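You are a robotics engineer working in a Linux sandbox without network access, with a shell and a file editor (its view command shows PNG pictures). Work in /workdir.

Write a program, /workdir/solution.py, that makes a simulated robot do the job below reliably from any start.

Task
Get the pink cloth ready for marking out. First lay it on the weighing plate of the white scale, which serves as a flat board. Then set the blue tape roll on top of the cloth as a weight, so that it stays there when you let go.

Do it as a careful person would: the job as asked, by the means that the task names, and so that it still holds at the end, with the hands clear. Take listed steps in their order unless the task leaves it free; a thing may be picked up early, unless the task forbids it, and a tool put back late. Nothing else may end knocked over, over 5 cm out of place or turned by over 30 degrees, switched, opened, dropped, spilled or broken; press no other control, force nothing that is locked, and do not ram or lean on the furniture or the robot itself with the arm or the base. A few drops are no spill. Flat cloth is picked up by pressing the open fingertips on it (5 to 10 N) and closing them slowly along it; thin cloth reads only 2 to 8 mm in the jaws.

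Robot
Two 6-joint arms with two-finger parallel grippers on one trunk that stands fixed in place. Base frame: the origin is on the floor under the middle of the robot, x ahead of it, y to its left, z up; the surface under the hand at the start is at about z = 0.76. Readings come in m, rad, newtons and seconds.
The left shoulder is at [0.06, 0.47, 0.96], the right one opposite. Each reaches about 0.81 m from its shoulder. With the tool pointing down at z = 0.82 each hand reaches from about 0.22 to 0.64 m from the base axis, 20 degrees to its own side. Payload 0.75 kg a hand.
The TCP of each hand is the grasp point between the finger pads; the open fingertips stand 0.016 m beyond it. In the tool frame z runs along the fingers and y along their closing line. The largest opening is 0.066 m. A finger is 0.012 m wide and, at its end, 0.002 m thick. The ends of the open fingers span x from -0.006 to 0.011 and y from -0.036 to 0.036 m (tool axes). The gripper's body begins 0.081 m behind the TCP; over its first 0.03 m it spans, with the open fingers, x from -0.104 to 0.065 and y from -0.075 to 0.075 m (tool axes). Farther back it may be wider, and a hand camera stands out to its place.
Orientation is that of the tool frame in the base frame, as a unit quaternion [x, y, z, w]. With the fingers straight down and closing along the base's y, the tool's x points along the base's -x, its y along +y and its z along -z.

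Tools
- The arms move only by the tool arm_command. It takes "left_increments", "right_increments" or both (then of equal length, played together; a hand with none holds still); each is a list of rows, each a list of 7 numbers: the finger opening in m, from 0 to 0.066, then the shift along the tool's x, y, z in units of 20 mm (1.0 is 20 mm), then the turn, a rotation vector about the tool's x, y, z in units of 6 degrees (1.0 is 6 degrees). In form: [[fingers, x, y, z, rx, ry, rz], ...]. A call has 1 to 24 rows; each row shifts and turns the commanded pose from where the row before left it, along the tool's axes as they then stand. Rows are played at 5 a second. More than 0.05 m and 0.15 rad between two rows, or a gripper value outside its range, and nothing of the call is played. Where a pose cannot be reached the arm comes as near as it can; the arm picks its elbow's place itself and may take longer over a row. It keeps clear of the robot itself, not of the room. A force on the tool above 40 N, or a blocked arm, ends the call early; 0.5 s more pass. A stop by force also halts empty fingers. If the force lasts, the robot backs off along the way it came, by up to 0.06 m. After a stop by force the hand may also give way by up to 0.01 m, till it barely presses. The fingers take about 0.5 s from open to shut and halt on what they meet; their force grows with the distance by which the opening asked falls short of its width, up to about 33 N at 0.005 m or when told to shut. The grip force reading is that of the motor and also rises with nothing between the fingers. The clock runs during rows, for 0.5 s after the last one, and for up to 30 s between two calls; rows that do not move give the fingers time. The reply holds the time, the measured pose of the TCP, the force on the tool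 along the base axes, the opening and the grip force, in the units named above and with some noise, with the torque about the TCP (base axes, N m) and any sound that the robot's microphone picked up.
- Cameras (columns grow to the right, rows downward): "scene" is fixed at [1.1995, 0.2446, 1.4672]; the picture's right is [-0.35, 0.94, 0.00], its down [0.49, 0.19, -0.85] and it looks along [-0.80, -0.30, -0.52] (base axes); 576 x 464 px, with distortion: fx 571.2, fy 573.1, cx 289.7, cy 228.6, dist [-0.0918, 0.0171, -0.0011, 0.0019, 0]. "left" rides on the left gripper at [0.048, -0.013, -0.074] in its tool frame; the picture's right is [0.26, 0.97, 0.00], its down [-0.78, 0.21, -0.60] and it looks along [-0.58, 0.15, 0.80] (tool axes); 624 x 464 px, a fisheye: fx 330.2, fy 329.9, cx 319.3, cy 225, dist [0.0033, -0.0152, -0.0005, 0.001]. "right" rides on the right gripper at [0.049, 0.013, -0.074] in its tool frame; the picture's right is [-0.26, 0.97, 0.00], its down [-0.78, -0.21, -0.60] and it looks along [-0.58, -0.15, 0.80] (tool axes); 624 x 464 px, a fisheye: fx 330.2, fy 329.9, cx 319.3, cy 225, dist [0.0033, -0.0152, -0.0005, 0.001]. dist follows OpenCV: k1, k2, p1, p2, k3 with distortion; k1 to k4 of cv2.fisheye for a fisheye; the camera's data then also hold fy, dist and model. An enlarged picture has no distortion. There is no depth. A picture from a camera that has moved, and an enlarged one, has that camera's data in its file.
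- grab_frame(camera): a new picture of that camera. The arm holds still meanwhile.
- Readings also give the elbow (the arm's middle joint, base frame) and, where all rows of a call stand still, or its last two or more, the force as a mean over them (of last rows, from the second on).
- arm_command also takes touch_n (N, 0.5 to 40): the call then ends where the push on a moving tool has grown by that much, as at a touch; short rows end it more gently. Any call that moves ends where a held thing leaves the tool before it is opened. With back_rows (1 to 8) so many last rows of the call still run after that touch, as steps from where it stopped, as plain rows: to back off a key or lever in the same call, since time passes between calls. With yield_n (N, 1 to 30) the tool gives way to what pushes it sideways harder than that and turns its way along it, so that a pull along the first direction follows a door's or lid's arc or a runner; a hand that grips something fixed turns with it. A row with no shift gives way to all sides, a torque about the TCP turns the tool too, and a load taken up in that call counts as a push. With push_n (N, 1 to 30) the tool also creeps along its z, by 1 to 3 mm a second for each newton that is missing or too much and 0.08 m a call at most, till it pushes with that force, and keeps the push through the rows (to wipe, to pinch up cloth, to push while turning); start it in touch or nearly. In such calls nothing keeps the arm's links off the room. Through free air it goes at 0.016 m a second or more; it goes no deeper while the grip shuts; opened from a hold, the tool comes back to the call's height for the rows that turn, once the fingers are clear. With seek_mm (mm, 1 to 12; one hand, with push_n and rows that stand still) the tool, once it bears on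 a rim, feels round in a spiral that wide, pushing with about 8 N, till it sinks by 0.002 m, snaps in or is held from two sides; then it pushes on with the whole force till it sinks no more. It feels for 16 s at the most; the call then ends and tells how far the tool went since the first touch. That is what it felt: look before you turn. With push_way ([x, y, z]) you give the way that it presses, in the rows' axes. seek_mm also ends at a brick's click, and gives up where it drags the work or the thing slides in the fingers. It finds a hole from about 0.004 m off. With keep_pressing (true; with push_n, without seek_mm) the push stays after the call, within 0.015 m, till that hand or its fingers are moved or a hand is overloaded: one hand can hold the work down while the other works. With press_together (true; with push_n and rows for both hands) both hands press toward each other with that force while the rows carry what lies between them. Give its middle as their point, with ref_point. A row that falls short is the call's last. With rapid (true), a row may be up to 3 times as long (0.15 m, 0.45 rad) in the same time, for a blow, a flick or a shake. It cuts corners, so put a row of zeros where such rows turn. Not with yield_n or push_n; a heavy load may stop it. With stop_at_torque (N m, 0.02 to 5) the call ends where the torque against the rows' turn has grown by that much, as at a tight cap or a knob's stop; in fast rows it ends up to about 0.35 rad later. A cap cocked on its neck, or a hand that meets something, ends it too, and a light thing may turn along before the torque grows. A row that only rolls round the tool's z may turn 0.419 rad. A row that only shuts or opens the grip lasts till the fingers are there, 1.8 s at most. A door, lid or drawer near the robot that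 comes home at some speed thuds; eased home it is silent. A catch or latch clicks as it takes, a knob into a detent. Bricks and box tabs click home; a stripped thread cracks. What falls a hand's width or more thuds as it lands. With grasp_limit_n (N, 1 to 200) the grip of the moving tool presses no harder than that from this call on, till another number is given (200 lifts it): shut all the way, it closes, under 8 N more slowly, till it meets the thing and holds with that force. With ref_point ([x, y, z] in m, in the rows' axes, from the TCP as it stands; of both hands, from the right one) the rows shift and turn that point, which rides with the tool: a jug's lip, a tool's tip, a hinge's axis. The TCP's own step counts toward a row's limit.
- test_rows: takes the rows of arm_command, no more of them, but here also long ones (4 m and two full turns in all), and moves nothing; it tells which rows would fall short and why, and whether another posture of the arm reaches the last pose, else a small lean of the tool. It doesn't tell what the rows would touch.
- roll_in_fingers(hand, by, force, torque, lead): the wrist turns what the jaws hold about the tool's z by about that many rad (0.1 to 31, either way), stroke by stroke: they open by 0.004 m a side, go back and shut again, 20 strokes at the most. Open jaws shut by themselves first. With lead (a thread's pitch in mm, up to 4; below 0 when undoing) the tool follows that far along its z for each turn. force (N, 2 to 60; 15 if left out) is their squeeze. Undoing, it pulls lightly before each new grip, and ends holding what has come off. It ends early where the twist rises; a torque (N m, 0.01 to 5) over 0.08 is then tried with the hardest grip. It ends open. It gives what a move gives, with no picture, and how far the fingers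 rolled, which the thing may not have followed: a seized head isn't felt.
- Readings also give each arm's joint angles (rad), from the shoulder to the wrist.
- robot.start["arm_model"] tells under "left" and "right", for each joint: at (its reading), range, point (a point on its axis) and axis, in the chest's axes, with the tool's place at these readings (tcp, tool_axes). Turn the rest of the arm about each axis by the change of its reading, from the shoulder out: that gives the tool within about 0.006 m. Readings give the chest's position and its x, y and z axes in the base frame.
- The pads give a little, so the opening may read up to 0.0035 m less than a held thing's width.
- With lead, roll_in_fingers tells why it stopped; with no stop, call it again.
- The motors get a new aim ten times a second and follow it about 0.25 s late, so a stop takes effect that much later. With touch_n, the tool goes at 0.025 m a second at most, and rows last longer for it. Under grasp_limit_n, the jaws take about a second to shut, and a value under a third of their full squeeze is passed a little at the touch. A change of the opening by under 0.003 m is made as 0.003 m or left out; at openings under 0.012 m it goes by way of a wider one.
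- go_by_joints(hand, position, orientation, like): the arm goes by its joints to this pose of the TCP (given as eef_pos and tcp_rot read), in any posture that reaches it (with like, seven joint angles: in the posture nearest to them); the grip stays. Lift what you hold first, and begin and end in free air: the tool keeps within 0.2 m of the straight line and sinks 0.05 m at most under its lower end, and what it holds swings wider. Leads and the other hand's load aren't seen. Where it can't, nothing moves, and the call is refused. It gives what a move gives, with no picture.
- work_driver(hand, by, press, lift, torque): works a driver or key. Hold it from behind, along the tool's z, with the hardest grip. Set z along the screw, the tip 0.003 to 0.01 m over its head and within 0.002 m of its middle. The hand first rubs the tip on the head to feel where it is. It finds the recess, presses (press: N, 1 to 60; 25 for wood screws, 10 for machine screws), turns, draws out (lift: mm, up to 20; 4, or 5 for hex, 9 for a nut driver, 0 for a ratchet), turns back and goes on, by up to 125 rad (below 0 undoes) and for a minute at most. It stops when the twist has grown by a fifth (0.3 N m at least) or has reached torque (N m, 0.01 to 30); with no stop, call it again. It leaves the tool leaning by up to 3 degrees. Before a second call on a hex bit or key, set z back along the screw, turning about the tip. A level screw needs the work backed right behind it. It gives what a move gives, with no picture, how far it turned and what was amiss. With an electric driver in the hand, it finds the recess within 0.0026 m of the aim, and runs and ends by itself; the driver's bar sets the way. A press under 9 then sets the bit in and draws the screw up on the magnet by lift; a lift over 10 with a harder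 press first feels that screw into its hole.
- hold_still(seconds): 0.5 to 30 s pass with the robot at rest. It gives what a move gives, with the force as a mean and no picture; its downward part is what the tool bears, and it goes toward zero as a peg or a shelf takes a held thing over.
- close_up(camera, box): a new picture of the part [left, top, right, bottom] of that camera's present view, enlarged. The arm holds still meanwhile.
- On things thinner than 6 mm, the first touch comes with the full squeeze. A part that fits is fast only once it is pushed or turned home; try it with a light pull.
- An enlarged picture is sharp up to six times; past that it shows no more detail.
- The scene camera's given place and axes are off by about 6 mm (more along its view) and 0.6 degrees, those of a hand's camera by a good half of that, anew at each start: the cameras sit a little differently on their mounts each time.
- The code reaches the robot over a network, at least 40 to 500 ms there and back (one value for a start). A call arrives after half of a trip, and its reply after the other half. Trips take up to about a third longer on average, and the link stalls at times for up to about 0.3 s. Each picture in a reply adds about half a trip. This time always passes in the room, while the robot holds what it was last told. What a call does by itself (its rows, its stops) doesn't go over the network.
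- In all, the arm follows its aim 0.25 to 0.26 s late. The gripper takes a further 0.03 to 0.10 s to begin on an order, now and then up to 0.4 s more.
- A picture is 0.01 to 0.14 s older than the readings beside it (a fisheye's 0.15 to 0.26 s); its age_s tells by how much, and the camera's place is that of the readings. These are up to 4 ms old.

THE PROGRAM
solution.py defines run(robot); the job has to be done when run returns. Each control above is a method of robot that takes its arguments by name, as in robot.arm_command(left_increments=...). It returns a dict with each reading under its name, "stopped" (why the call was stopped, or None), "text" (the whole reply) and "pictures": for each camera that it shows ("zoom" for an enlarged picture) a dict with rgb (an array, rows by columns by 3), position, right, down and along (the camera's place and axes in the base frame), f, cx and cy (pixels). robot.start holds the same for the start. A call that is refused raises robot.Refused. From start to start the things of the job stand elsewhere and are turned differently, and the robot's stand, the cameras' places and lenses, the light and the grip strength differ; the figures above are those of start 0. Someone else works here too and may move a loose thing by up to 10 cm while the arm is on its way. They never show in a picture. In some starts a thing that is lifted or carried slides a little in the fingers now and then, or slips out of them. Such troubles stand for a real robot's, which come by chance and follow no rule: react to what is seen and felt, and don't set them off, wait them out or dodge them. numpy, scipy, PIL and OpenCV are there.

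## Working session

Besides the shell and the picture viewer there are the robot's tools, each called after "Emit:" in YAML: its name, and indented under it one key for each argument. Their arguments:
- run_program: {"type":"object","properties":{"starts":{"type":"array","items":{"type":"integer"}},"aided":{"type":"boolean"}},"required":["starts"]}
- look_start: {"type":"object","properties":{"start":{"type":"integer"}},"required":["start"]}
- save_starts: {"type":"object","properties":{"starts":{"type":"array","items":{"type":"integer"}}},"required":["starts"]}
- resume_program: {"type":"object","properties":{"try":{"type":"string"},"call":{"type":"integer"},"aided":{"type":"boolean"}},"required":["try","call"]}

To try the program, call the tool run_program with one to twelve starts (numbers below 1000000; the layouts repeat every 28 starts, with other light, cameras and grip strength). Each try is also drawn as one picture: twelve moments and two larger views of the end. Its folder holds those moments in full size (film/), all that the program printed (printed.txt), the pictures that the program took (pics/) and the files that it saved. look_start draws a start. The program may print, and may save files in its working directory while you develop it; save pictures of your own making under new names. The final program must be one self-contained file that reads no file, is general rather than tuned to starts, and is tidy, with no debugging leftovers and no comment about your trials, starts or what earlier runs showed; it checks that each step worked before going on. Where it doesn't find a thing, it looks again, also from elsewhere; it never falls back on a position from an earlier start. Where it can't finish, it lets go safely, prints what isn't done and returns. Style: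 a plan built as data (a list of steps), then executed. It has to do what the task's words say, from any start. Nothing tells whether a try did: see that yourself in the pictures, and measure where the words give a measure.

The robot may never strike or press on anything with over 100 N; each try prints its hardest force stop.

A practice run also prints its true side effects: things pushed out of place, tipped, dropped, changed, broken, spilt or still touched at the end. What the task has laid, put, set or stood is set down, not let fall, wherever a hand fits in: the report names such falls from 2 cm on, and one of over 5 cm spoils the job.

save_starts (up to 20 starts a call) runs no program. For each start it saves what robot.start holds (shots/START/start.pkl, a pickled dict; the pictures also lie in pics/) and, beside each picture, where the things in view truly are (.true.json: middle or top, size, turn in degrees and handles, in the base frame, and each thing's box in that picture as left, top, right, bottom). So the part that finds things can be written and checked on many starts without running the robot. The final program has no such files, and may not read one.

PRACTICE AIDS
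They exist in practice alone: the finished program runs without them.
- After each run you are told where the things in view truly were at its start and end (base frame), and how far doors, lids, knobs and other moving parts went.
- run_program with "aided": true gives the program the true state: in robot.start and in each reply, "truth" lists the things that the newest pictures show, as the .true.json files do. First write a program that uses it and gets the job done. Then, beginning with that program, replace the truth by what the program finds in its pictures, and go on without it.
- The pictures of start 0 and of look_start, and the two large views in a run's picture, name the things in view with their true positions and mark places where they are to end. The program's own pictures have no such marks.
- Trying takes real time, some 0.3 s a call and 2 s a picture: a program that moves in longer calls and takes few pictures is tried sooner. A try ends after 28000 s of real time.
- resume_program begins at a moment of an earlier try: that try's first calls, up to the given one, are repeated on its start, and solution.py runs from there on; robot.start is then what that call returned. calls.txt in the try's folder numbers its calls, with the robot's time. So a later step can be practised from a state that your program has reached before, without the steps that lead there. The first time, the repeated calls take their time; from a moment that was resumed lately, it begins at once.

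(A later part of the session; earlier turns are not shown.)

View /workdir/viz/a.png

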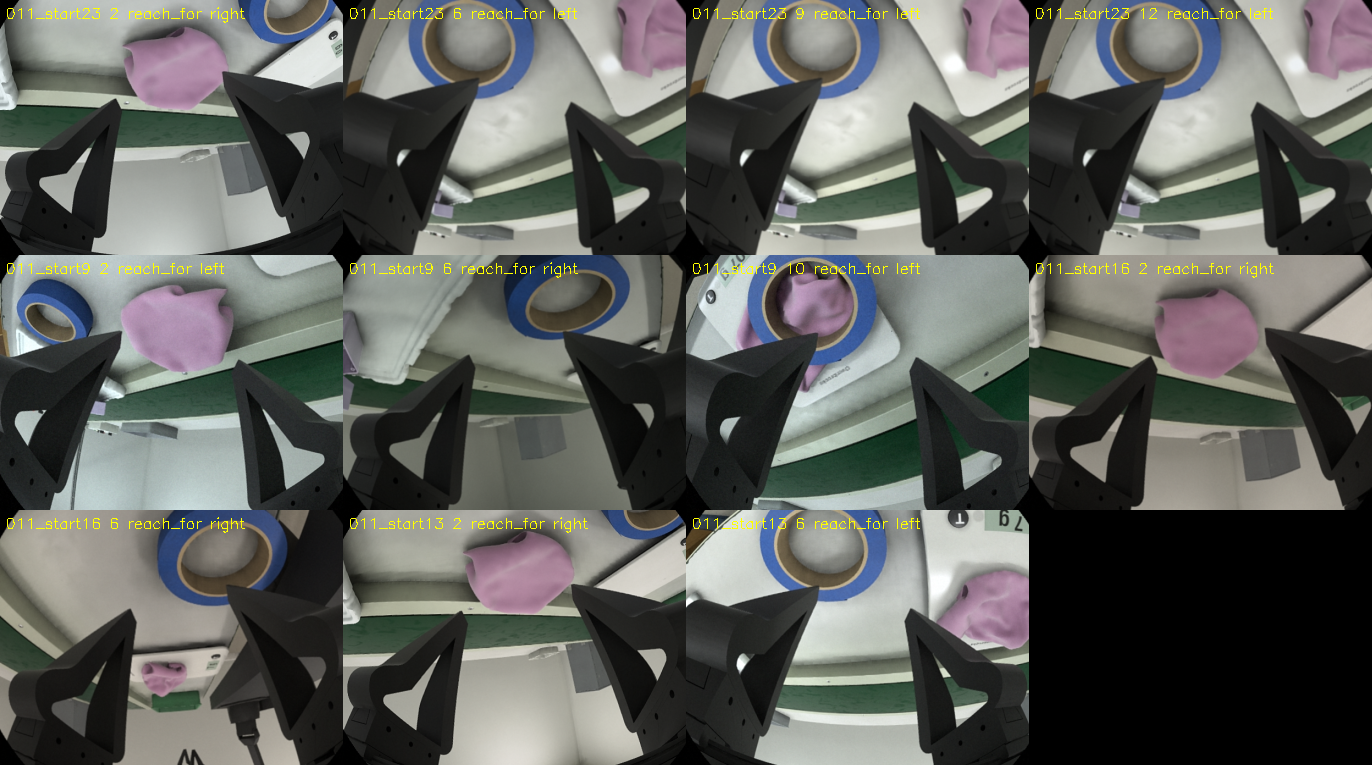

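```bash
cd /workdir && cat dev/build.sh && cat dev/p0_head.py dev/p1_vision.py
```

```text
#!/bin/bash
cd /workdir
cat dev/p0_head.py dev/p1_vision.py dev/p2_hands.py dev/p3_job.py > solution.py
[ "$1" = trace ] && cat dev/trace.py >> solution.py
python3 -c "import ast;ast.parse(open('/workdir/solution.py').read())" && wc -l solution.py
"""Lay the pink cloth on the scale's weighing plate, then weigh it down with the tape roll.

The job is the list PLAN at the end of this file. After every piece of work the robot looks at
the bench again and takes up the first step of the plan whose aim does not hold.
"""
from collections import Counter
from contextlib import suppress
from dataclasses import dataclass, replace
from itertools import product
from typing import Callable

import cv2
import numpy as np
from numpy.linalg import norm
from scipy.optimize import least_squares
from scipy.spatial.transform import Rotation

UP = np.array([0.0, 0.0, 1.0])

# The things of the job (m). The scale's own x runs from its display to its far end.
BENCH_Z = 0.76
PLATE_Z = BENCH_Z + 0.018
CLOTH_Z = BENCH_Z + 0.025
SCALE_HALF = np.array([0.110, 0.085])
SCALE_CORNER, SCALE_LIP = 0.018, 0.005
PLATE_MIDDLE = np.array([0.018, 0.0])
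BUTTON_MIDDLE = np.array([-0.086, -0.055])
ROLL_RADIUS, ROLL_CORE, ROLL_HOLE, ROLL_HEIGHT = 0.056, 0.0415, 0.038, 0.025
ROLL_WALL = (ROLL_RADIUS + ROLL_HOLE) / 2
ROLL_GRIP_DEPTH = 0.019

# Where things are sought, and the places a hand looks at if the scene camera misses one.
SEARCH_AREA = ((0.12, 0.72), (-0.60, 0.60))
SEARCH_CELL = 0.003
LOOKOUTS = [(0.40, 0.12), (0.38, -0.12), (0.30, -0.30), (0.38, 0.30), (0.28, 0.0)]

# The robot (m): the gripper's outline in the tool's axes, and the front top edge of the deck.
OPEN = 0.066
WRIST_BACK = 0.20
TIP_EDGE = np.array([0.011, 0.0, 0.016])
GRIPPER_HULL = np.array([[x, y * sign, z] for xs, y, z in (((-0.006, 0.011), 0.036, 0.016),
                                                           ((-0.015, 0.020), 0.050, -0.020),
                                                           ((-0.025, 0.030), 0.063, -0.050),
                                                           ((-0.104, 0.065), 0.075, -0.081),
                                                           ((-0.104, 0.065), 0.075, -0.111))
                         for x in xs for sign in (-1, 0, 1)])
DECK_X, DECK_Z = 0.19, 0.84
TRAVEL_Z = 0.92


class Setback(Exception):
    """Something went otherwise than it should; the text says what."""



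# ---------------------------------------------------------------- pictures

def turned(angle):
    """The matrix of a turn in the plane."""
    return np.array([[np.cos(angle), -np.sin(angle)], [np.sin(angle), np.cos(angle)]])


def at_height(xy, z):
    xy = np.asarray(xy, float)[..., :2]
    return np.concatenate([xy, np.full(xy.shape[:-1] + (1,), z)], axis=-1)


def spokes(count):
    """Unit vectors spread evenly round a circle."""
    angles = np.linspace(0, 2 * np.pi, count, endpoint=False)
    return np.stack([np.cos(angles), np.sin(angles)], axis=-1)


def disc(radius):
    return cv2.getStructuringElement(cv2.MORPH_ELLIPSE, (2 * radius + 1, 2 * radius + 1))


GRID = np.stack(np.meshgrid(*(np.arange(*span, SEARCH_CELL) for span in SEARCH_AREA),
                            indexing="ij"), axis=-1)


class View:
    """A picture, split into colour layers, and the camera that took it.

    The camera's given pose is a little off. `error` (a shift, and a turn about the TCP or
    about the fixed camera itself) holds the best estimate of that, `doubt` its likely size.
    """

    def __init__(self, picture, tcp=None):
        self.lens = {key: picture[key] for key in ("f", "fy", "cx", "cy", "dist", "model")}
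        self.position = np.array(picture["position"], float)
        axes = np.array([picture[key] for key in ("right", "down", "along")], float).T
        self.axes = Rotation.from_matrix(axes).as_matrix()
        self.pivot = self.position if tcp is None else np.array(tcp, float)
        self.doubt = np.repeat([0.005, 0.008] if tcp is None else [0.005, 0.045], 3)
        self.error = np.zeros(6)

        rgb = cv2.GaussianBlur(picture["rgb"].astype(np.float32), (0, 0), 0.8) + 4
        grey = rgb.mean(axis=2)
        red, blue = np.log(rgb[..., 0] / rgb[..., 1]), np.log(rgb[..., 2] / rgb[..., 1])
        neutral = (abs(red) < 0.17) & (abs(blue) < 0.2) & (rgb.max(axis=2) < 254)
        neutral &= grey >= 0.6 * np.percentile(grey[neutral], 95)
        red, blue = red - np.median(red[neutral]), blue - np.median(blue[neutral])
        grey /= np.percentile(grey[neutral], 75)
        is_pink = (red > 0.1) & (blue > 0.07) & (abs(red - blue - 0.07) < 0.11) & (grey > 0.22)
        is_blue = (blue > 0.2) & (blue - red > 0.38) & (grey > 0.1)
        self.pink = cv2.morphologyEx(is_pink.astype(np.float32), cv2.MORPH_OPEN, disc(1))
        self.blue = cv2.GaussianBlur(is_blue.astype(np.float32), (0, 0), 1.0)
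        self.light = np.log(grey)
        # Broad dark patches are the robot or the picture's rim: nothing is known behind them.
        dark = ((grey < 0.36) & ~is_blue & ~is_pink).astype(np.float32)
        dark = cv2.morphologyEx(dark, cv2.MORPH_OPEN, disc(7 if tcp is None else 11))
        self.seen = 1 - cv2.dilate(dark, disc(3))

    def eye(self):
        """Where the camera is, by the best estimate."""
        turn = Rotation.from_rotvec(self.error[3:])
        return self.pivot + self.error[:3] + turn.apply(self.position - self.pivot)

    def project(self, points, error=None):
        """The pixels of points given in the base frame."""
        error = self.error if error is None else error
        turn = Rotation.from_rotvec(error[3:]).as_matrix()
        local = ((points - self.pivot - error[:3]) @ turn + self.pivot - self.position) @ self.axes
        x, y, z = np.moveaxis(local, -1, 0)
        k = self.lens["dist"]
        angle = np.arctan2(np.hypot(x, y), z)
        if self.lens["model"] == "fisheye":
            bent = angle * np.polyval([k[3], k[2], k[1], k[0], 1], angle ** 2)
            gain = bent / np.maximum(np.hypot(x, y), 1e-9)
            u, v = x * gain, y * gain
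            widest = 1.4
        else:
            x, y = x / np.maximum(z, 1e-3), y / np.maximum(z, 1e-3)
            r2 = x * x + y * y
            gain = np.polyval([k[4], k[1], k[0], 1], r2)
            u = x * gain + 2 * k[2] * x * y + k[3] * (r2 + 2 * x * x)
            v = y * gain + 2 * k[3] * x * y + k[2] * (r2 + 2 * y * y)
            widest = 0.9
        pixels = np.stack([self.lens["f"] * u + self.lens["cx"],
                           self.lens["fy"] * v + self.lens["cy"]], axis=-1)
        return np.where((angle < widest)[..., None], pixels, -1000.0)

    def sample(self, points, *layers):
        """The layers' values at a 2-D array of points; 0 outside the picture."""
        pixels = self.project(points).astype(np.float32)
        return [cv2.remap(layer, pixels, None, cv2.INTER_LINEAR) for layer in layers]


def fit_outline(view, layer, usable, least_step, outline, guess, expected, doubt, ranges):
    """Fit a thing's pose, and the camera's error, to the edges where `layer` falls off.

    outline(pose) gives points on the thing's outline and the ways outward from them. Edges
    are sought within each of `ranges` in turn, beginning at `guess`; the pose is held to
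    `expected` within about `doubt`. Returns the pose and updates view.error.
    """
    pose = np.array(guess, float)
    prior = np.concatenate([np.zeros(6), expected])
    spread = np.concatenate([view.doubt, doubt])
    for reach in ranges:
        points, outward = outline(pose)
        offsets = np.linspace(-1.3 * reach, 1.3 * reach, 53)
        lines = points[:, None] + offsets[:, None] * outward[:, None]
        values, valid = view.sample(lines, layer, usable)
        gap = max(1, round(0.0015 / (offsets[1] - offsets[0])))
        steps = np.zeros_like(values)
        steps[:, gap:-gap] = values[:, :-2 * gap] - values[:, 2 * gap:]
        steps[cv2.erode(valid, np.ones((1, 2 * gap + 1))) < 0.9] = 0
        best = np.argmax(steps * (1 - (offsets / offsets[-1]) ** 2 / 2), axis=1)
        found = np.flatnonzero(steps[np.arange(len(best)), best] > least_step)
        if len(found) < 12:
            break
        edges = view.project(lines[found, best[found]])
        tangent = np.cross(outward[found], UP) * 0.001
        along = view.project(points[found] + tangent) - view.project(points[found] - tangent)
        normals = along[:, ::-1] * [1, -1] / (norm(along, axis=1)[:, None] + 1e-9)
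        slack = max(1.0, reach / 5 * view.lens["f"] / norm(points.mean(axis=0) - view.position))

        def residuals(state):
            pixels = view.project(outline(state[6:])[0][found], state[:6])
            miss = np.sum((pixels - edges) * normals, axis=1) / slack
            return np.concatenate([np.sign(miss) * np.sqrt(np.log1p(miss ** 2)) * 0.7,
                                   (state - prior) / spread])

        state = least_squares(residuals, np.concatenate([view.error, pose]), x_scale=spread,
                              max_nfev=25).x
        view.error, pose = state[:6], state[6:]
    return pose


# ---------------------------------------------------------------- the scale

@dataclass
class Scale:
    middle: np.ndarray
    yaw: float
    score: float

    def place(self, local):
        return self.middle + local @ turned(self.yaw).T

    def local(self, points):
        return (points[..., :2] - self.middle) @ turned(self.yaw)

    def plate(self):
        return self.place(PLATE_MIDDLE)

    def beyond(self, points):
        """How far points lie outside the scale's top; below 0 inside."""
        over = abs(self.local(points)) - SCALE_HALF
        return norm(np.maximum(over, 0), axis=-1) + np.minimum(over.max(axis=-1), 0)

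    def bears(self, spot):
        """Whether a thing with its middle at this spot rests on the scale."""
        return self.beyond(spot) < 0.035

    def beside(self, spot, gap, along=PLATE_MIDDLE[0]):
        """The place `gap` off that long side of the scale on which the spot lies."""
        return self.place(np.array([along, np.copysign(SCALE_HALF[1] + gap, self.local(spot)[1])]))


def scale_rim():
    """Points on the rim of the scale's top and their outward normals, in its own frame."""
    straight = SCALE_HALF - SCALE_CORNER
    points, normals = [], []
    for normal in spokes(4).round():
        along = normal[::-1] * straight
        count = round(abs(along).sum() / 0.004)
        points += [normal * SCALE_HALF + part * along for part in np.linspace(-1, 1, count)]
        normals += [normal] * count
    return np.array(points), np.array(normals)


RIM_POINTS, RIM_NORMALS = scale_rim()


def search_scale(view, near=None):
    """The likeliest place of a bright rectangle of the scale's size with its dark button.

    With `near`, the scale as last seen, it takes clear signs to believe that it has moved.
    """
    light, seen, pink, blue = view.sample(at_height(GRID, PLATE_Z),
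                                          view.light, view.seen, view.pink, view.blue)
    free = cv2.erode(((seen > 0.9) & (pink + blue < 0.1)).astype(np.float32), disc(1))
    slope = np.stack(np.gradient(cv2.GaussianBlur(light, (0, 0), 0.7)), axis=-1)
    slope *= (free / np.sqrt(np.sum(slope ** 2, axis=-1) + 0.03 ** 2))[..., None]
    hollow = cv2.morphologyEx(cv2.GaussianBlur(light, (0, 0), 1.5), cv2.MORPH_BLACKHAT, disc(5))
    hollow = np.clip(hollow / 0.6, 0, 1) * cv2.erode(free, disc(3))
    pad = 50
    button = np.pad(cv2.dilate(hollow, disc(2)), pad)

    def shifted(layer, offset):
        i, j = np.round(offset / SEARCH_CELL).astype(int) + pad
        return layer[i:i + GRID.shape[0], j:j + GRID.shape[1]]

    yaws, favour = np.radians(range(-180, 180, 4)), 0
    if near:
        yaws = near.yaw + np.radians(range(-24, 25, 3))
        favour = np.interp(norm(GRID - near.middle, axis=-1), (0.015, 0.03, 0.13, 0.15),
                           (0, -0.15, -0.15, -1))
    finds = []
    for yaw in yaws:
        turn = turned(yaw)
        score = 0.3 * shifted(button, turn @ BUTTON_MIDDLE)
        for normal in spokes(4).round():
            falling = np.clip(-slope @ (turn @ normal).astype(np.float32), 0, 1) ** 2
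            falling = np.pad(cv2.GaussianBlur(cv2.dilate(falling, disc(1)), (0, 0), 1.0), pad)
            side = RIM_POINTS[RIM_NORMALS @ normal > 0.5][::2]
            score += sum(shifted(falling, turn @ point) for point in side) / (4 * len(side))
        merit = score + favour
        cell = np.unravel_index(merit.argmax(), merit.shape)
        finds.append((merit[cell], Scale(GRID[cell], yaw, score[cell])))
    return max(finds, key=lambda find: find[0])[1]


def fit_scale(view, guess, expected, doubt, ranges):
    """Fit the scale's rim from a guess."""
    facing = np.sum((guess.local(view.eye()) - RIM_POINTS) * RIM_NORMALS, axis=1) > 0
    lip = facing[:, None] * SCALE_LIP * UP

    def outline(pose):
        turn = turned(pose[2]).T
        return (at_height(pose[:2] + RIM_POINTS @ turn, PLATE_Z) - lip,
                at_height(RIM_NORMALS @ turn, 0))

    usable = view.seen * (cv2.dilate(view.pink + view.blue, disc(3)) < 0.1)
    pose = fit_outline(view, view.light, usable, 0.035, outline, [*guess.middle, guess.yaw],
                       [*expected.middle, expected.yaw], doubt, ranges)
    return Scale(pose[:2], pose[2], guess.score)


def find_scale(view, known):
    """The scale, sought round its last place if it has one; None if it is not in view."""
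    guess = search_scale(view, known.get("scale"))
    if guess.score < (0.5 if "scale" in known else 0.7):
        return None
    return fit_scale(view, guess, guess, (0.05, 0.05, 0.3), (0.012, 0.008, 0.005, 0.004))


# ---------------------------------------------------------------- the tape roll

@dataclass
class Roll:
    middle: np.ndarray
    top_z: float
    slope: np.ndarray
    score: float


def search_roll(view, top_z):
    """The likeliest place of a blue ring of the roll's size, and its score."""
    blue, seen = view.sample(at_height(GRID, top_z), view.blue, view.seen)
    steps = np.arange(-20, 21) * SEARCH_CELL
    radius = np.hypot(*np.meshgrid(steps, steps))
    band = ((radius > ROLL_CORE) & (radius < ROLL_RADIUS)).astype(np.float32)
    hole = (radius < ROLL_HOLE).astype(np.float32)
    score = (cv2.filter2D(blue - 0.5 * seen * (1 - blue), -1, band / band.sum())
             - cv2.filter2D(blue, -1, hole / hole.sum()))
    cell = np.unravel_index(score.argmax(), score.shape)
    return GRID[cell], score[cell]


def find_roll(view, known):
    """The roll, fitted to the outline of its blue tape; None if it is not in view."""
    top_z, doubt = BENCH_Z + ROLL_HEIGHT, (0.05, 0.05, 0.001, 0.005, 0.005)
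    middle, score = search_roll(view, top_z)
    raised_z = PLATE_Z + 0.005 + ROLL_HEIGHT
    raised, raised_score = search_roll(view, raised_z)
    between = (middle + raised) / 2
    if ("scale" in known and known["scale"].bears(between)
            or "cloth" in known and norm(known["cloth"].middle - between) < 0.075):
        top_z, doubt = raised_z, (0.05, 0.05, 0.008, 0.12, 0.12)
        middle, score = raised, raised_score
    if score < 0.3:
        return None

    ways = at_height(spokes(72), 0)
    facing = ways[:, :2] @ (view.eye()[:2] - middle) > ROLL_RADIUS
    rim = ways * ROLL_RADIUS - facing[:, None] * ROLL_HEIGHT * UP
    shape, outward = np.vstack([rim, ways * ROLL_CORE]), np.vstack([ways, -ways])

    def outline(pose):
        turn = Rotation.from_rotvec([pose[4], -pose[3], 0]).as_matrix().T
        return pose[:3] + shape @ turn, outward @ turn

    guess = [*middle, top_z, 0, 0]
    pose = fit_outline(view, view.blue, view.seen, 0.25, outline, guess, guess, doubt,
                       (0.012, 0.008, 0.005, 0.004))
    return Roll(pose[:2], pose[2], pose[3:], score)


# ---------------------------------------------------------------- the cloth

@dataclass
class Cloth:
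    middle: np.ndarray
    score: float


def find_cloth(view, known):
    """The cloth: the hull of the largest pink patch and of those close to it, which the roll
    may part from it. The score is the share of its border that is in plain view."""
    pink, seen = view.sample(at_height(GRID, CLOTH_Z), view.pink, view.seen)
    _, labels, stats, middles = cv2.connectedComponentsWithStats((pink > 0.5).astype(np.uint8))
    areas = stats[1:, cv2.CC_STAT_AREA] * SEARCH_CELL ** 2
    if areas.max(initial=0) < 0.0008:
        return None
    close = norm(middles[1:] - middles[1 + areas.argmax()], axis=1) * SEARCH_CELL < 0.11
    pieces = np.isin(labels, 1 + np.flatnonzero(close & (areas > 0.0001))).astype(np.uint8)
    patch = cv2.fillConvexPoly(pieces.copy(), cv2.convexHull(cv2.findNonZero(pieces)), 1)
    if patch.sum() * SEARCH_CELL ** 2 < 0.003:
        return None
    border = cv2.dilate(patch, disc(2)) > patch
    return Cloth(GRID[patch > 0].mean(axis=0), seen[border].mean())


# For each thing: how it is found, and the score from which no second look is needed.
FINDERS = {"scale": (find_scale, 0.83), "cloth": (find_cloth, 0.8), "roll": (find_roll, 0.45)}
```

```bash
cd /workdir && cat dev/p2_hands.py
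```

```text
# ---------------------------------------------------------------- the hands

def tool_axes(yaw, lean):
    """The tool's axes when it points down, leaning by `lean` toward the heading `yaw`."""
    angles = np.stack(np.broadcast_arrays(yaw, -lean), axis=-1)
    return Rotation.from_euler("ZY", angles).as_matrix() * [-1, 1, -1]


class Hand:
    """One arm. The soft joints leave `position` some way off `aim`, the commanded place."""

    def __init__(self, robot, side):
        self.robot, self.side = robot, side
        self.outward = 1 if side == "left" else -1
        self.shoulder = np.array([0.06, 0.47 * self.outward, 0.96])
        self.read(robot.start)
        self.aim, self.aim_axes = self.position, self.axes
        self.opening = OPEN
        self.parked = False

    def read(self, reply):
        self.position = np.array(reply[f"{self.side}_eef_pos"])
        self.axes = Rotation.from_quat(reply[f"{self.side}_tcp_rot"]).as_matrix()
        self.width = reply[f"{self.side}_grip_width"]

    def heading(self, spot):
        x, y = spot - self.shoulder[:2]
        return np.arctan2(y, x)

    def sag(self):
        """How far the tool is below its aim."""
        return self.aim[2] - self.position[2]

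    def holds_something(self):
        return self.opening == 0 and self.width > 0.0012

    def move(self, aim, axes=None, stride=0.03, least_rows=1):
        """Move the aim along a straight line, `stride` a row."""
        axes = self.aim_axes if axes is None else axes
        turn = Rotation.from_matrix(self.aim_axes.T @ axes).as_rotvec()
        count = int(np.ceil(max(least_rows, norm(aim - self.aim) / stride, norm(turn) / 0.12)))
        rows = []
        for index in range(count):
            frame = self.aim_axes @ Rotation.from_rotvec(turn * index / count).as_matrix()
            shift = (aim - self.aim) @ frame / count
            rows.append(np.hstack([self.opening, shift / 0.02, np.degrees(turn) / 6 / count]).tolist())
        self.parked = False
        for first in range(0, count, 24):
            reply = self.robot.arm_command(**{f"{self.side}_increments": rows[first:first + 24]})
            self.read(reply)
            if reply["stopped"]:
                self.aim, self.aim_axes = self.position, self.axes
                raise Setback(reply["stopped"])
        self.aim, self.aim_axes = aim, axes

    def set_fingers(self, *openings):
        """Go through these openings one by one, which makes the fingers slow."""
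        for self.opening in openings:
            self.move(self.aim, least_rows=2 if self.opening == 0 else 1)

    def rise_to(self, z, stride=0.01):
        """Go straight up till the readings show the TCP at this height."""
        for _ in range(4):
            if self.position[2] < z - 0.004:
                self.move(self.aim + (z - self.position[2]) * UP, stride=stride)

    def lower_to(self, position, axes):
        """Come down on a place; the last stretch makes up for the lag read just above it."""
        self.move(position + 0.015 * UP, axes, stride=0.01)
        self.move(self.aim + position - self.position, stride=0.005)

    def touch_down(self, lowest_z):
        """Sink in short steps till the tool no longer follows its aim: it then presses with
        some 5 to 10 N. Tells whether that happened before the TCP came to lowest_z."""
        heights = [self.position[2]]
        while heights[-1] > lowest_z + 0.002:
            self.move(self.aim - 0.004 * UP)
            heights.append(self.position[2])
            stalled = len(heights) > 2 and heights[-3] - heights[-1] < 0.003
            if self.sag() < (-0.008 if stalled else -0.022):
                return True
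        return False

    def travel(self, position, axes):
        """Go to a pose by way of the free air above the bench."""
        if self.position[2] < TRAVEL_Z - 0.02:
            self.move(at_height(self.aim, TRAVEL_Z), stride=0.015)
        if position[2] < TRAVEL_Z:
            self.move(at_height(position, TRAVEL_Z), axes)
            self.move(position, stride=0.012)
        else:
            self.move(position, axes)

    def park(self):
        if not self.parked:
            self.travel(np.array([0.30, 0.36 * self.outward, 1.0]), tool_axes(-0.4 * self.outward, 0))
            self.parked = True

    def view(self):
        self.read(self.robot.hold_still(seconds=0.5))
        return View(self.robot.grab_frame(camera=self.side)["pictures"][self.side], self.position)

    def view_from_above(self, spot):
        way = spot - self.shoulder[:2]
        station = self.shoulder[:2] + way / norm(way) * min(norm(way) - 0.06, 0.48)
        self.travel(at_height(station, 1.0), tool_axes(self.heading(spot), 0))
        return self.view()

    def let_go(self):
        """Set down whatever the fingers hold where they are, open them and go up."""
        if self.holds_something():
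            self.move(self.aim - self.sag() * UP, stride=0.005)
            self.touch_down(BENCH_Z + 0.018)
        if self.opening == 0:
            self.set_fingers(0.025, 0.04)
        self.rise_to(TRAVEL_Z)


# ---------------------------------------------------------------- choosing a grip

@dataclass
class Grip:
    """How a hand holds a thing: the tool's lean, where along the closing line the thing's
    middle lies, and the tool's heading at the start and at the end of the move."""
    hand: Hand
    lean: float
    side: float
    start_yaw: float = 0.0
    end_yaw: float = 0.0
    cost: float = 0.0

    def pose(self, spot, tip_z, yaw):
        """The TCP and tool axes for the thing's middle at spot and the fingertips at tip_z."""
        axes = tool_axes(yaw, self.lean)
        return at_height(spot - (axes @ [0, self.side, 0.008])[..., :2], self.tcp_z(tip_z)), axes

    def tcp_z(self, tip_z):
        return tip_z + TIP_EDGE @ [np.sin(self.lean), 0, np.cos(self.lean)]

    def spot(self):
        """Where the held thing's middle is by the readings."""
        return (self.hand.position + self.hand.axes @ [0, self.side, 0.008])[:2]

    def best_yaw(self, spot, scale):
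        """The heading that least stretches the arm and best keeps it off things, and its cost."""
        swings = np.radians(range(-100, 101, 4))
        yaws = self.hand.heading(spot) + swings
        position, axes = self.pose(spot, BENCH_Z, yaws)
        stretch = norm(position - WRIST_BACK * axes[..., 2] - self.hand.shoulder, axis=1)
        hull = position[:, None] + GRIPPER_HULL @ axes.transpose(0, 2, 1)
        off_deck = np.maximum(hull[..., 0] - DECK_X, hull[..., 2] - DECK_Z).min(axis=1)
        tips = position[:, None] + np.linspace(-0.036, 0.036, 5)[:, None] * axes[:, None, :, 1]
        off_button = norm(scale.local(tips) - BUTTON_MIDDLE, axis=-1).min(axis=1)
        cost = (0.3 * swings ** 2 + 1000 * np.maximum(stretch - 0.52, 0) ** 2
                + 1000 * np.maximum(stretch - 0.57, 0) + 150 * np.maximum(0.03 - off_deck, 0)
                + 400 * np.maximum(0.03 - off_button, 0))
        if self.side and not scale.bears(spot):
            # The outer finger needs bare bench: off the scale, yet not toward unknown things.
            outer = -np.sign(self.side) * axes[:, :2, 1]
            away = (spot - scale.middle) / norm(spot - scale.middle)
            cost += 200 * np.maximum(0.012 - scale.beyond(spot + 0.085 * outer), 0)
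            cost += 4 * np.maximum(outer @ away - 0.5, 0)
        return yaws[cost.argmin()], cost.min()


def choose_grip(hands, sides, start, end, scale):
    """The easiest grip for taking a thing from start to end."""
    options = []
    for hand, lean, side in product(hands, np.radians(range(0, 37, 2)), sides):
        grip = Grip(hand, lean, side)
        grip.start_yaw, start_cost = grip.best_yaw(start, scale)
        grip.end_yaw, end_cost = grip.best_yaw(end, scale)
        grip.cost = start_cost + end_cost + 8 * lean ** 2 + 0.3 * (grip.end_yaw - grip.start_yaw) ** 2
        options.append(grip)
    return min(options, key=lambda option: option.cost)
```

```bash
cd /workdir && cat dev/p3_job.py dev/trace.py
```

```text
# ---------------------------------------------------------------- the job

@dataclass(frozen=True)
class Handling:
    """How a kind of thing is handled."""
    name: str
    radius: float
    sides: tuple        # where along the closing line its middle may lie
    stand_off: tuple    # from where the hand looks at it, from the grip in the tool's axes
    opening: float
    widths: tuple       # what the jaws read when they hold it


CLOTH = Handling("cloth", 0.075, (0,), (0.03, 0, -0.11), OPEN, (0.0012, 0.025))
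ROLL = Handling("roll", ROLL_RADIUS, (-ROLL_WALL, ROLL_WALL), (0, 0, -0.065), 0.055, (0.011, 0.026))


class Job:
    """What is known of the bench, and the move in hand."""

    def __init__(self, robot):
        self.robot = robot
        self.hands = [Hand(robot, "left"), Hand(robot, "right")]
        self.known = {}
        self.drift = np.zeros(2)
        self.tries = Counter()
        self.kind = self.goal = self.grip = None

    @property
    def scale(self):
        return self.known["scale"]

    @property
    def cloth(self):
        return self.known["cloth"]

    @property
    def roll(self):
        return self.known["roll"]

    def park(self, but=None):
        for hand in self.hands:
            if hand is not but:
                hand.park()

    def scene_view(self):
        return View(self.robot.grab_frame(camera="scene")["pictures"]["scene"])

    def view_from_above(self, spot):
        hand = min(self.hands, key=lambda hand: norm(spot - hand.shoulder[:2]))
        self.park(but=hand)
        return hand.view_from_above(spot)

    def views(self):
        """Pictures of the bench from one place after another."""
        self.park()
        yield self.scene_view()
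        for spot in LOOKOUTS:
            yield self.view_from_above(np.array(spot))

    def survey(self):
        """Find all three things afresh."""
        earlier, found = self.known, {}
        for view in self.views():
            for name, (find, sure) in FINDERS.items():
                if name not in found or found[name].score < sure:
                    thing = find(view, earlier | found)
                    if thing and (name not in found or thing.score > found[name].score):
                        found[name] = thing
            if all(name in found and found[name].score >= sure for name, (_, sure) in FINDERS.items()):
                break
        missing = [name for name in FINDERS if name not in found]
        if missing:
            raise Setback("not found: the " + " and the ".join(missing))
        self.known = self.measure_at_scale(found)
        if earlier and self.roll_is_on_cloth():
            # The roll hides part of the cloth: keep the cloth's last place while it agrees.
            last = self.scale.place(earlier["scale"].local(earlier["cloth"].middle))
            if norm(last - self.cloth.middle) < 0.03:
                self.cloth.middle = last

    def measure_at_scale(self, found):
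        """Look at the scale from close by, and measure everything against it."""
        view = self.view_from_above(found["scale"].plate())
        scale = find_scale(view, found)
        if scale is None or norm(scale.middle - found["scale"].middle) > 0.05:
            raise Setback("the scale is not where it was seen")
        scale = fit_scale(view, scale, found["scale"], (0.008, 0.008, 0.01), (0.004,))
        self.drift = scale.middle - found["scale"].middle
        things = {"scale": scale}
        for name in ("cloth", "roll"):
            find, sure = FINDERS[name]
            things[name] = replace(found[name], middle=found[name].middle + self.drift)
            close = find(view, things) if scale.bears(things[name].middle) else None
            if close and close.score >= sure:
                things[name] = close
        return things

    def roll_is_on_cloth(self):
        return norm(self.roll.middle - self.cloth.middle) < 0.075

    def level(self, spot):
        """The height of what bears a thing at this spot."""
        return PLATE_Z if self.scale.bears(spot) else BENCH_Z

    def grip_pose(self, above=0.0):
        """The pose in which the hand takes the thing, or so much above it."""
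        thing = self.known[self.kind.name]
        tip_z = self.level(thing.middle)
        if self.kind is ROLL:
            to_wall = self.grip.pose(thing.middle, 0, self.grip.start_yaw)[0][:2] - thing.middle
            tip_z = thing.top_z + thing.slope @ to_wall - ROLL_GRIP_DEPTH
        return self.grip.pose(thing.middle, tip_z + above, self.grip.start_yaw)

    def goal_pose(self, above):
        """The pose at the goal with the fingertips so much above what bears the thing."""
        return self.grip.pose(self.goal, self.level(self.goal) + above, self.grip.end_yaw)

    def spare_spot(self):
        """A free place beside the scale, from which a hand can take the thing to the plate."""
        thing, other = (self.cloth, ROLL) if self.kind is CLOTH else (self.roll, CLOTH)
        toward_robot = np.array([self.scale.middle[0], -1.0])
        spots = [self.scale.beside(toward_robot, self.kind.radius + gap, along)
                 for gap in (0.02, 0.05) for along in (0.0, -0.04, -0.08)]

        def cost(spot):
            room = norm(spot - self.known[other.name].middle) - other.radius - self.kind.radius
            return 500 * max(-room, 0) + sum(
                choose_grip(self.hands, self.kind.sides, start, end, self.scale).cost
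                for start, end in ((thing.middle, spot), (spot, self.scale.plate())))

        return min(spots, key=cost)

    def plan_grip(self):
        """Choose hand and grip. Where no hand reaches both ends, go part of the way first."""
        start = self.known[self.kind.name].middle
        self.grip = choose_grip(self.hands, self.kind.sides, start, self.goal, self.scale)
        if self.grip.cost > 9:
            self.goal = self.spare_spot()
            self.grip = choose_grip(self.hands, self.kind.sides, start, self.goal, self.scale)
        if self.grip.cost > 25:
            raise Setback(f"no hand can safely take the {self.kind.name} where it lies")

    def check_hold(self):
        least, most = self.kind.widths
        if not least < self.grip.hand.width < most:
            raise Setback(f"the {self.kind.name} is not in the fingers")


# ---------------------------------------------------------------- the pieces of work

def reach_for(job):
    """Bring a hand up to the thing, and look from there that it lies where it is expected."""
    name = job.kind.name
    for _ in range(3):
        job.plan_grip()
        hand = job.grip.hand
        job.park(but=hand)
        position, axes = job.grip_pose()
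        hand.opening = job.kind.opening
        hand.travel(position + axes @ job.kind.stand_off, axes)
        expected, seen = job.known[name], FINDERS[name][0](hand.view(), job.known)
        if seen is None:
            break
        job.known[name] = seen
        if norm(seen.middle - expected.middle) < 0.025:
            job.known[name] = replace(seen, middle=(seen.middle + expected.middle) / 2)
            return
    raise Setback(f"the {name} is not where it was seen")


def pinch_cloth(job):
    """Press the open fingertips on the cloth and close them slowly along it."""
    hand = job.grip.hand
    hand.move(*job.grip_pose(above=0.065), stride=0.012)
    hand.lower_to(*job.grip_pose(above=0.018))
    if not hand.touch_down(job.grip_pose(above=-0.025)[0][2]):
        raise Setback("the fingertips found nothing to press the cloth on")
    hand.set_fingers(0.05, 0.035, 0.02, 0)
    job.check_hold()


def draw_cloth_free(job):
    """Draw the cloth low toward the robot first, in case its far hem is caught under the rail."""
    hand = job.grip.hand
    if job.scale.bears(job.cloth.middle):
        return
    start = at_height(hand.position, job.grip.tcp_z(BENCH_Z + 0.055))
    hand.move(start, stride=0.01)
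    for length in np.linspace(0.03, 0.12, 10):
        aim = start - [min(length, max(start[0] - 0.32, 0)), 0, 0]
        with suppress(Setback):
            hand.move(aim, stride=0.004, least_rows=3)
        job.check_hold()
        if length > 0.065 and hand.position[0] - aim[0] < 0.006:
            return
    raise Setback("the cloth does not come free")


def grip_roll(job):
    """Come down astride the roll's wall and close on it."""
    hand = job.grip.hand
    hand.lower_to(*job.grip_pose(above=ROLL_GRIP_DEPTH + 0.008))
    depth_z = job.grip_pose()[0][2]
    if hand.touch_down(depth_z) and hand.position[2] > depth_z + 0.007:
        raise Setback("a finger met something before it was astride the roll")
    hand.set_fingers(0.04, 0.028, 0)
    job.check_hold()


def carry_height(job, spot):
    """The fingertips' height on the way: low, so that a thing that slips out falls little."""
    if job.kind is CLOTH:
        return BENCH_Z + 0.072
    over_cloth = np.interp(norm(spot - job.cloth.middle), (0.11, 0.15), (0.025, 0))
    return BENCH_Z + 0.047 + over_cloth


def carry(job):
    """Carry the thing to its goal; onto or off the scale by its side, away from the button."""
    grip, hand, scale = job.grip, job.grip.hand, job.scale
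    path = [grip.spot(), job.goal]
    outside = [spot for spot in path if not scale.bears(spot)]
    if len(outside) == 1:
        path.insert(1, scale.beside(outside[0], 0.06))
    marks = np.cumsum([0, *norm(np.diff(path, axis=0), axis=1)])
    hand.rise_to(grip.tcp_z(carry_height(job, path[0])))
    for part in np.linspace(0, 1, int(marks[-1] / 0.04) + 2)[1:]:
        job.check_hold()
        spot = np.array([np.interp(part * marks[-1], marks, line) for line in np.transpose(path)])
        yaw = grip.start_yaw + part * (grip.end_yaw - grip.start_yaw)
        position, axes = grip.pose(spot, carry_height(job, spot), yaw)
        hand.move(position + hand.sag() * UP, axes, stride=0.014)
        hand.rise_to(position[2])
    job.check_hold()


def follow_scale(job):
    """See that the scale still stands under the hand, and go after it if it has been moved."""
    scale = find_scale(job.scene_view(), job.known) if job.scale.bears(job.goal) else None
    if scale is None or norm(scale.middle + job.drift - job.scale.middle) < 0.02:
        return
    scale.middle = scale.middle + job.drift
    job.goal = scale.place(job.scale.local(job.goal))
    job.cloth.middle = scale.place(job.scale.local(job.cloth.middle))
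    job.known["scale"] = scale
    grip = job.grip
    yaw, cost = grip.best_yaw(job.goal, scale)
    if cost > 12:
        job.goal = scale.beside(grip.hand.shoulder, job.kind.radius + 0.02)
        yaw, cost = grip.best_yaw(job.goal, scale)
    grip.start_yaw, grip.end_yaw = grip.end_yaw, yaw
    carry(job)


def lay_cloth(job):
    hand = job.grip.hand
    hand.lower_to(*job.goal_pose(above=0.009))
    hand.set_fingers(0.02, 0.035, 0.05, OPEN)
    hand.rise_to(TRAVEL_Z)


def set_down_roll(job):
    """Lower the roll till it bears, and only then let go."""
    hand = job.grip.hand
    hand.lower_to(*job.goal_pose(above=0.036))
    job.check_hold()
    if not hand.touch_down(job.goal_pose(above=-0.025)[0][2]):
        raise Setback("the roll found nothing to rest on")
    hand.set_fingers(0.028, 0.04)
    hand.rise_to(TRAVEL_Z)


# ---------------------------------------------------------------- the plan

def cloth_is_laid(job):
    """A first laying has to be well centred; later ones, and a half-hidden cloth, less so."""
    slack = 0.035 if job.tries["roll"] else min(0.008 + 0.007 * job.tries["cloth"], 0.03)
    return norm(job.cloth.middle - job.scale.plate()) < slack


def roll_is_out_of_the_way(job):
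    return cloth_is_laid(job) or not (job.scale.bears(job.roll.middle) or job.roll_is_on_cloth())


def roll_is_set(job):
    slack = min(0.015 + 0.005 * job.tries["roll"], 0.03)
    return (norm(job.roll.middle - job.cloth.middle) < slack and norm(job.roll.slope) < 0.25
            and job.tries["roll"] > 0)


@dataclass(frozen=True)
class Step:
    aim: str
    holds: Callable
    kind: Handling
    goal: Callable
    work: tuple


PLAN = [
    Step("the tape roll is out of the cloth's way", roll_is_out_of_the_way, ROLL, Job.spare_spot,
         (reach_for, grip_roll, carry, set_down_roll)),
    Step("the cloth lies on the weighing plate", cloth_is_laid, CLOTH, lambda job: job.scale.plate(),
         (reach_for, pinch_cloth, draw_cloth_free, carry, follow_scale, lay_cloth)),
    Step("the tape roll rests on the cloth", roll_is_set, ROLL, lambda job: job.cloth.middle,
         (reach_for, grip_roll, carry, follow_scale, set_down_roll)),
]
MOST_ROUNDS = 12


def make_safe(job, action):
    """Have each hand do this, trying again if it is stopped on the way."""
    for hand in job.hands:
        for _ in range(3):
            try:
                action(hand)
                break
            except (Setback, job.robot.Refused) as trouble:
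                print(f"The {hand.side} hand was held up: {trouble}")


def run(robot):
    job = Job(robot)
    undone = PLAN[1:]
    for rounds_left in range(MOST_ROUNDS, -1, -1):
        try:
            job.survey()
            undone = [step for step in PLAN if not step.holds(job)]
            if not undone or not rounds_left:
                break
            step = undone[0]
            print(f"Working so that {step.aim}.")
            job.kind = step.kind
            job.goal = step.goal(job)
            for work in step.work:
                work(job)
            job.tries[step.kind.name] += 1
        except (Setback, robot.Refused) as trouble:
            print(f"Setback: {trouble}")
            make_safe(job, Hand.let_go)
    make_safe(job, Hand.park)
    for step in undone:
        print(f"Not done: {step.aim}.")
    if not undone:
        print("Done: the cloth lies on the plate with the tape roll on it.")


# ---- development tracing (not part of the final program)
def _traced(run0=run):
    import pickle, time
    np.set_printoptions(precision=4, suppress=True, linewidth=220)
    N = {'scale': 'kitchen scale', 'cloth': 'pink cloth', 'roll': 'masking tape'}
    def run(robot):
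        f = open('trace.txt', 'w'); T = {}; log = []; state = {'tag': ''}
        def out(*a): __import__('builtins').print(*a, file=f, flush=True)
        def note(rep):
            tr = rep.get('truth')
            if tr:
                for t in (tr['things'] if isinstance(tr, dict) else tr): T[t['name']] = t
        note(robot.start)
        class Proxy:
            start = robot.start; Refused = robot.Refused
            def __getattr__(s, n):
                def call(**kw):
                    rep = getattr(robot, n)(**kw); note(rep)
                    if n == 'grab_frame': log.append([state['tag'], kw['camera'], rep['pictures'][kw['camera']], dict(T), None])
                    else: state['last'] = rep
                    if n == 'grab_frame' and kw['camera'] != 'scene': log[-1][4] = state['last'][kw['camera'] + '_eef_pos']
                    return rep
                return call
        move0 = Hand.move
        def move(s, aim, *a, **k):
            try: move0(s, aim, *a, **k)
            finally:
                r = state.get('last', robot.start)
                out(f"  {state['tag']:14s} t={r['clock']:.1f} {s.side[0]} p={s.position} lag={np.round((s.position-aim)*1000,1)} F={r[s.side+'_wrist_force']} w={s.width} {r['stopped'] or ''}")
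        Hand.move = move
        def err(n, x):
            if x is None: return f'{n} -'
            e = np.round((x.middle - T[N[n]]['centre'][:2]) * 1000, 1) if N[n] in T else x.middle
            return f"{n} {e} s={x.score:.2f}" + (f" z={x.top_z:.3f} sl={np.round(np.degrees(x.slope),1)}" if n == 'roll' else '')
        for n, (fn, sure) in list(FINDERS.items()):
            def g(view, known, fn=fn, n=n):
                x = fn(view, known); out('    see', log[-1][1], err(n, x), np.round(view.error[:3]*1000), np.round(np.degrees(view.error[3:]),1)); return x
            FINDERS[n] = (g, sure)
        globals()['find_scale'] = FINDERS['scale'][0]
        survey0 = Job.survey
        def survey(job):
            state['tag'] = 'survey'; survey0(job)
            out('SURVEY', ' | '.join(err(n, x) for n, x in job.known.items()))
            out('  est cloth-plate', np.round((job.cloth.middle - job.scale.plate()) * 1000), 'roll-cloth', np.round((job.roll.middle - job.cloth.middle) * 1000))
            if T:
                c, k, pan = T['pink cloth'], T['masking tape'], np.array(T['kitchen scale pan']['top'])
                out('  TRUE cloth-plate', np.round((c['centre'] - pan) * 1000), 'open', c['lies_open'], 'roll-cloth', np.round((np.array(k['centre']) - c['centre']) * 1000), 'tilt', k['tilt'], 'corners', np.round((np.array(c['corners']) - pan) * 1000).tolist())
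        Job.survey = survey
        def wrap(fn):
            def w(job):
                state['tag'] = fn.__name__; fn(job)
                if fn.__name__ == 'reach_for':
                    g = job.grip; out('GRIP', g.hand.side, np.round(np.degrees([g.lean, g.start_yaw, g.end_yaw])), g.side, round(g.cost, 1), err(job.kind.name, job.known[job.kind.name]))
                if T and fn.__name__ in ('grip_roll', 'carry', 'pinch_cloth', 'draw_cloth_free') and DEEP:
                    Proxy().grab_frame(camera='scene'); t = T[N[job.kind.name]]
                    out('HELD', fn.__name__, np.round((t['centre'][:2] - job.grip.spot()) * 1000), t['centre'][2], t.get('foot_top_z'), t.get('tilt'))
            return w
        PLAN[:] = [replace(s, work=tuple(wrap(w) for w in s.work)) for s in PLAN]
        import builtins
        def pr(*a): builtins.print(*a); out('>>>', *a)
        globals()['print'] = pr
        try: run0(Proxy())
        finally: pickle.dump(log, open('log.pkl', 'wb'))
    return run
DEEP = False
run = _traced()
```

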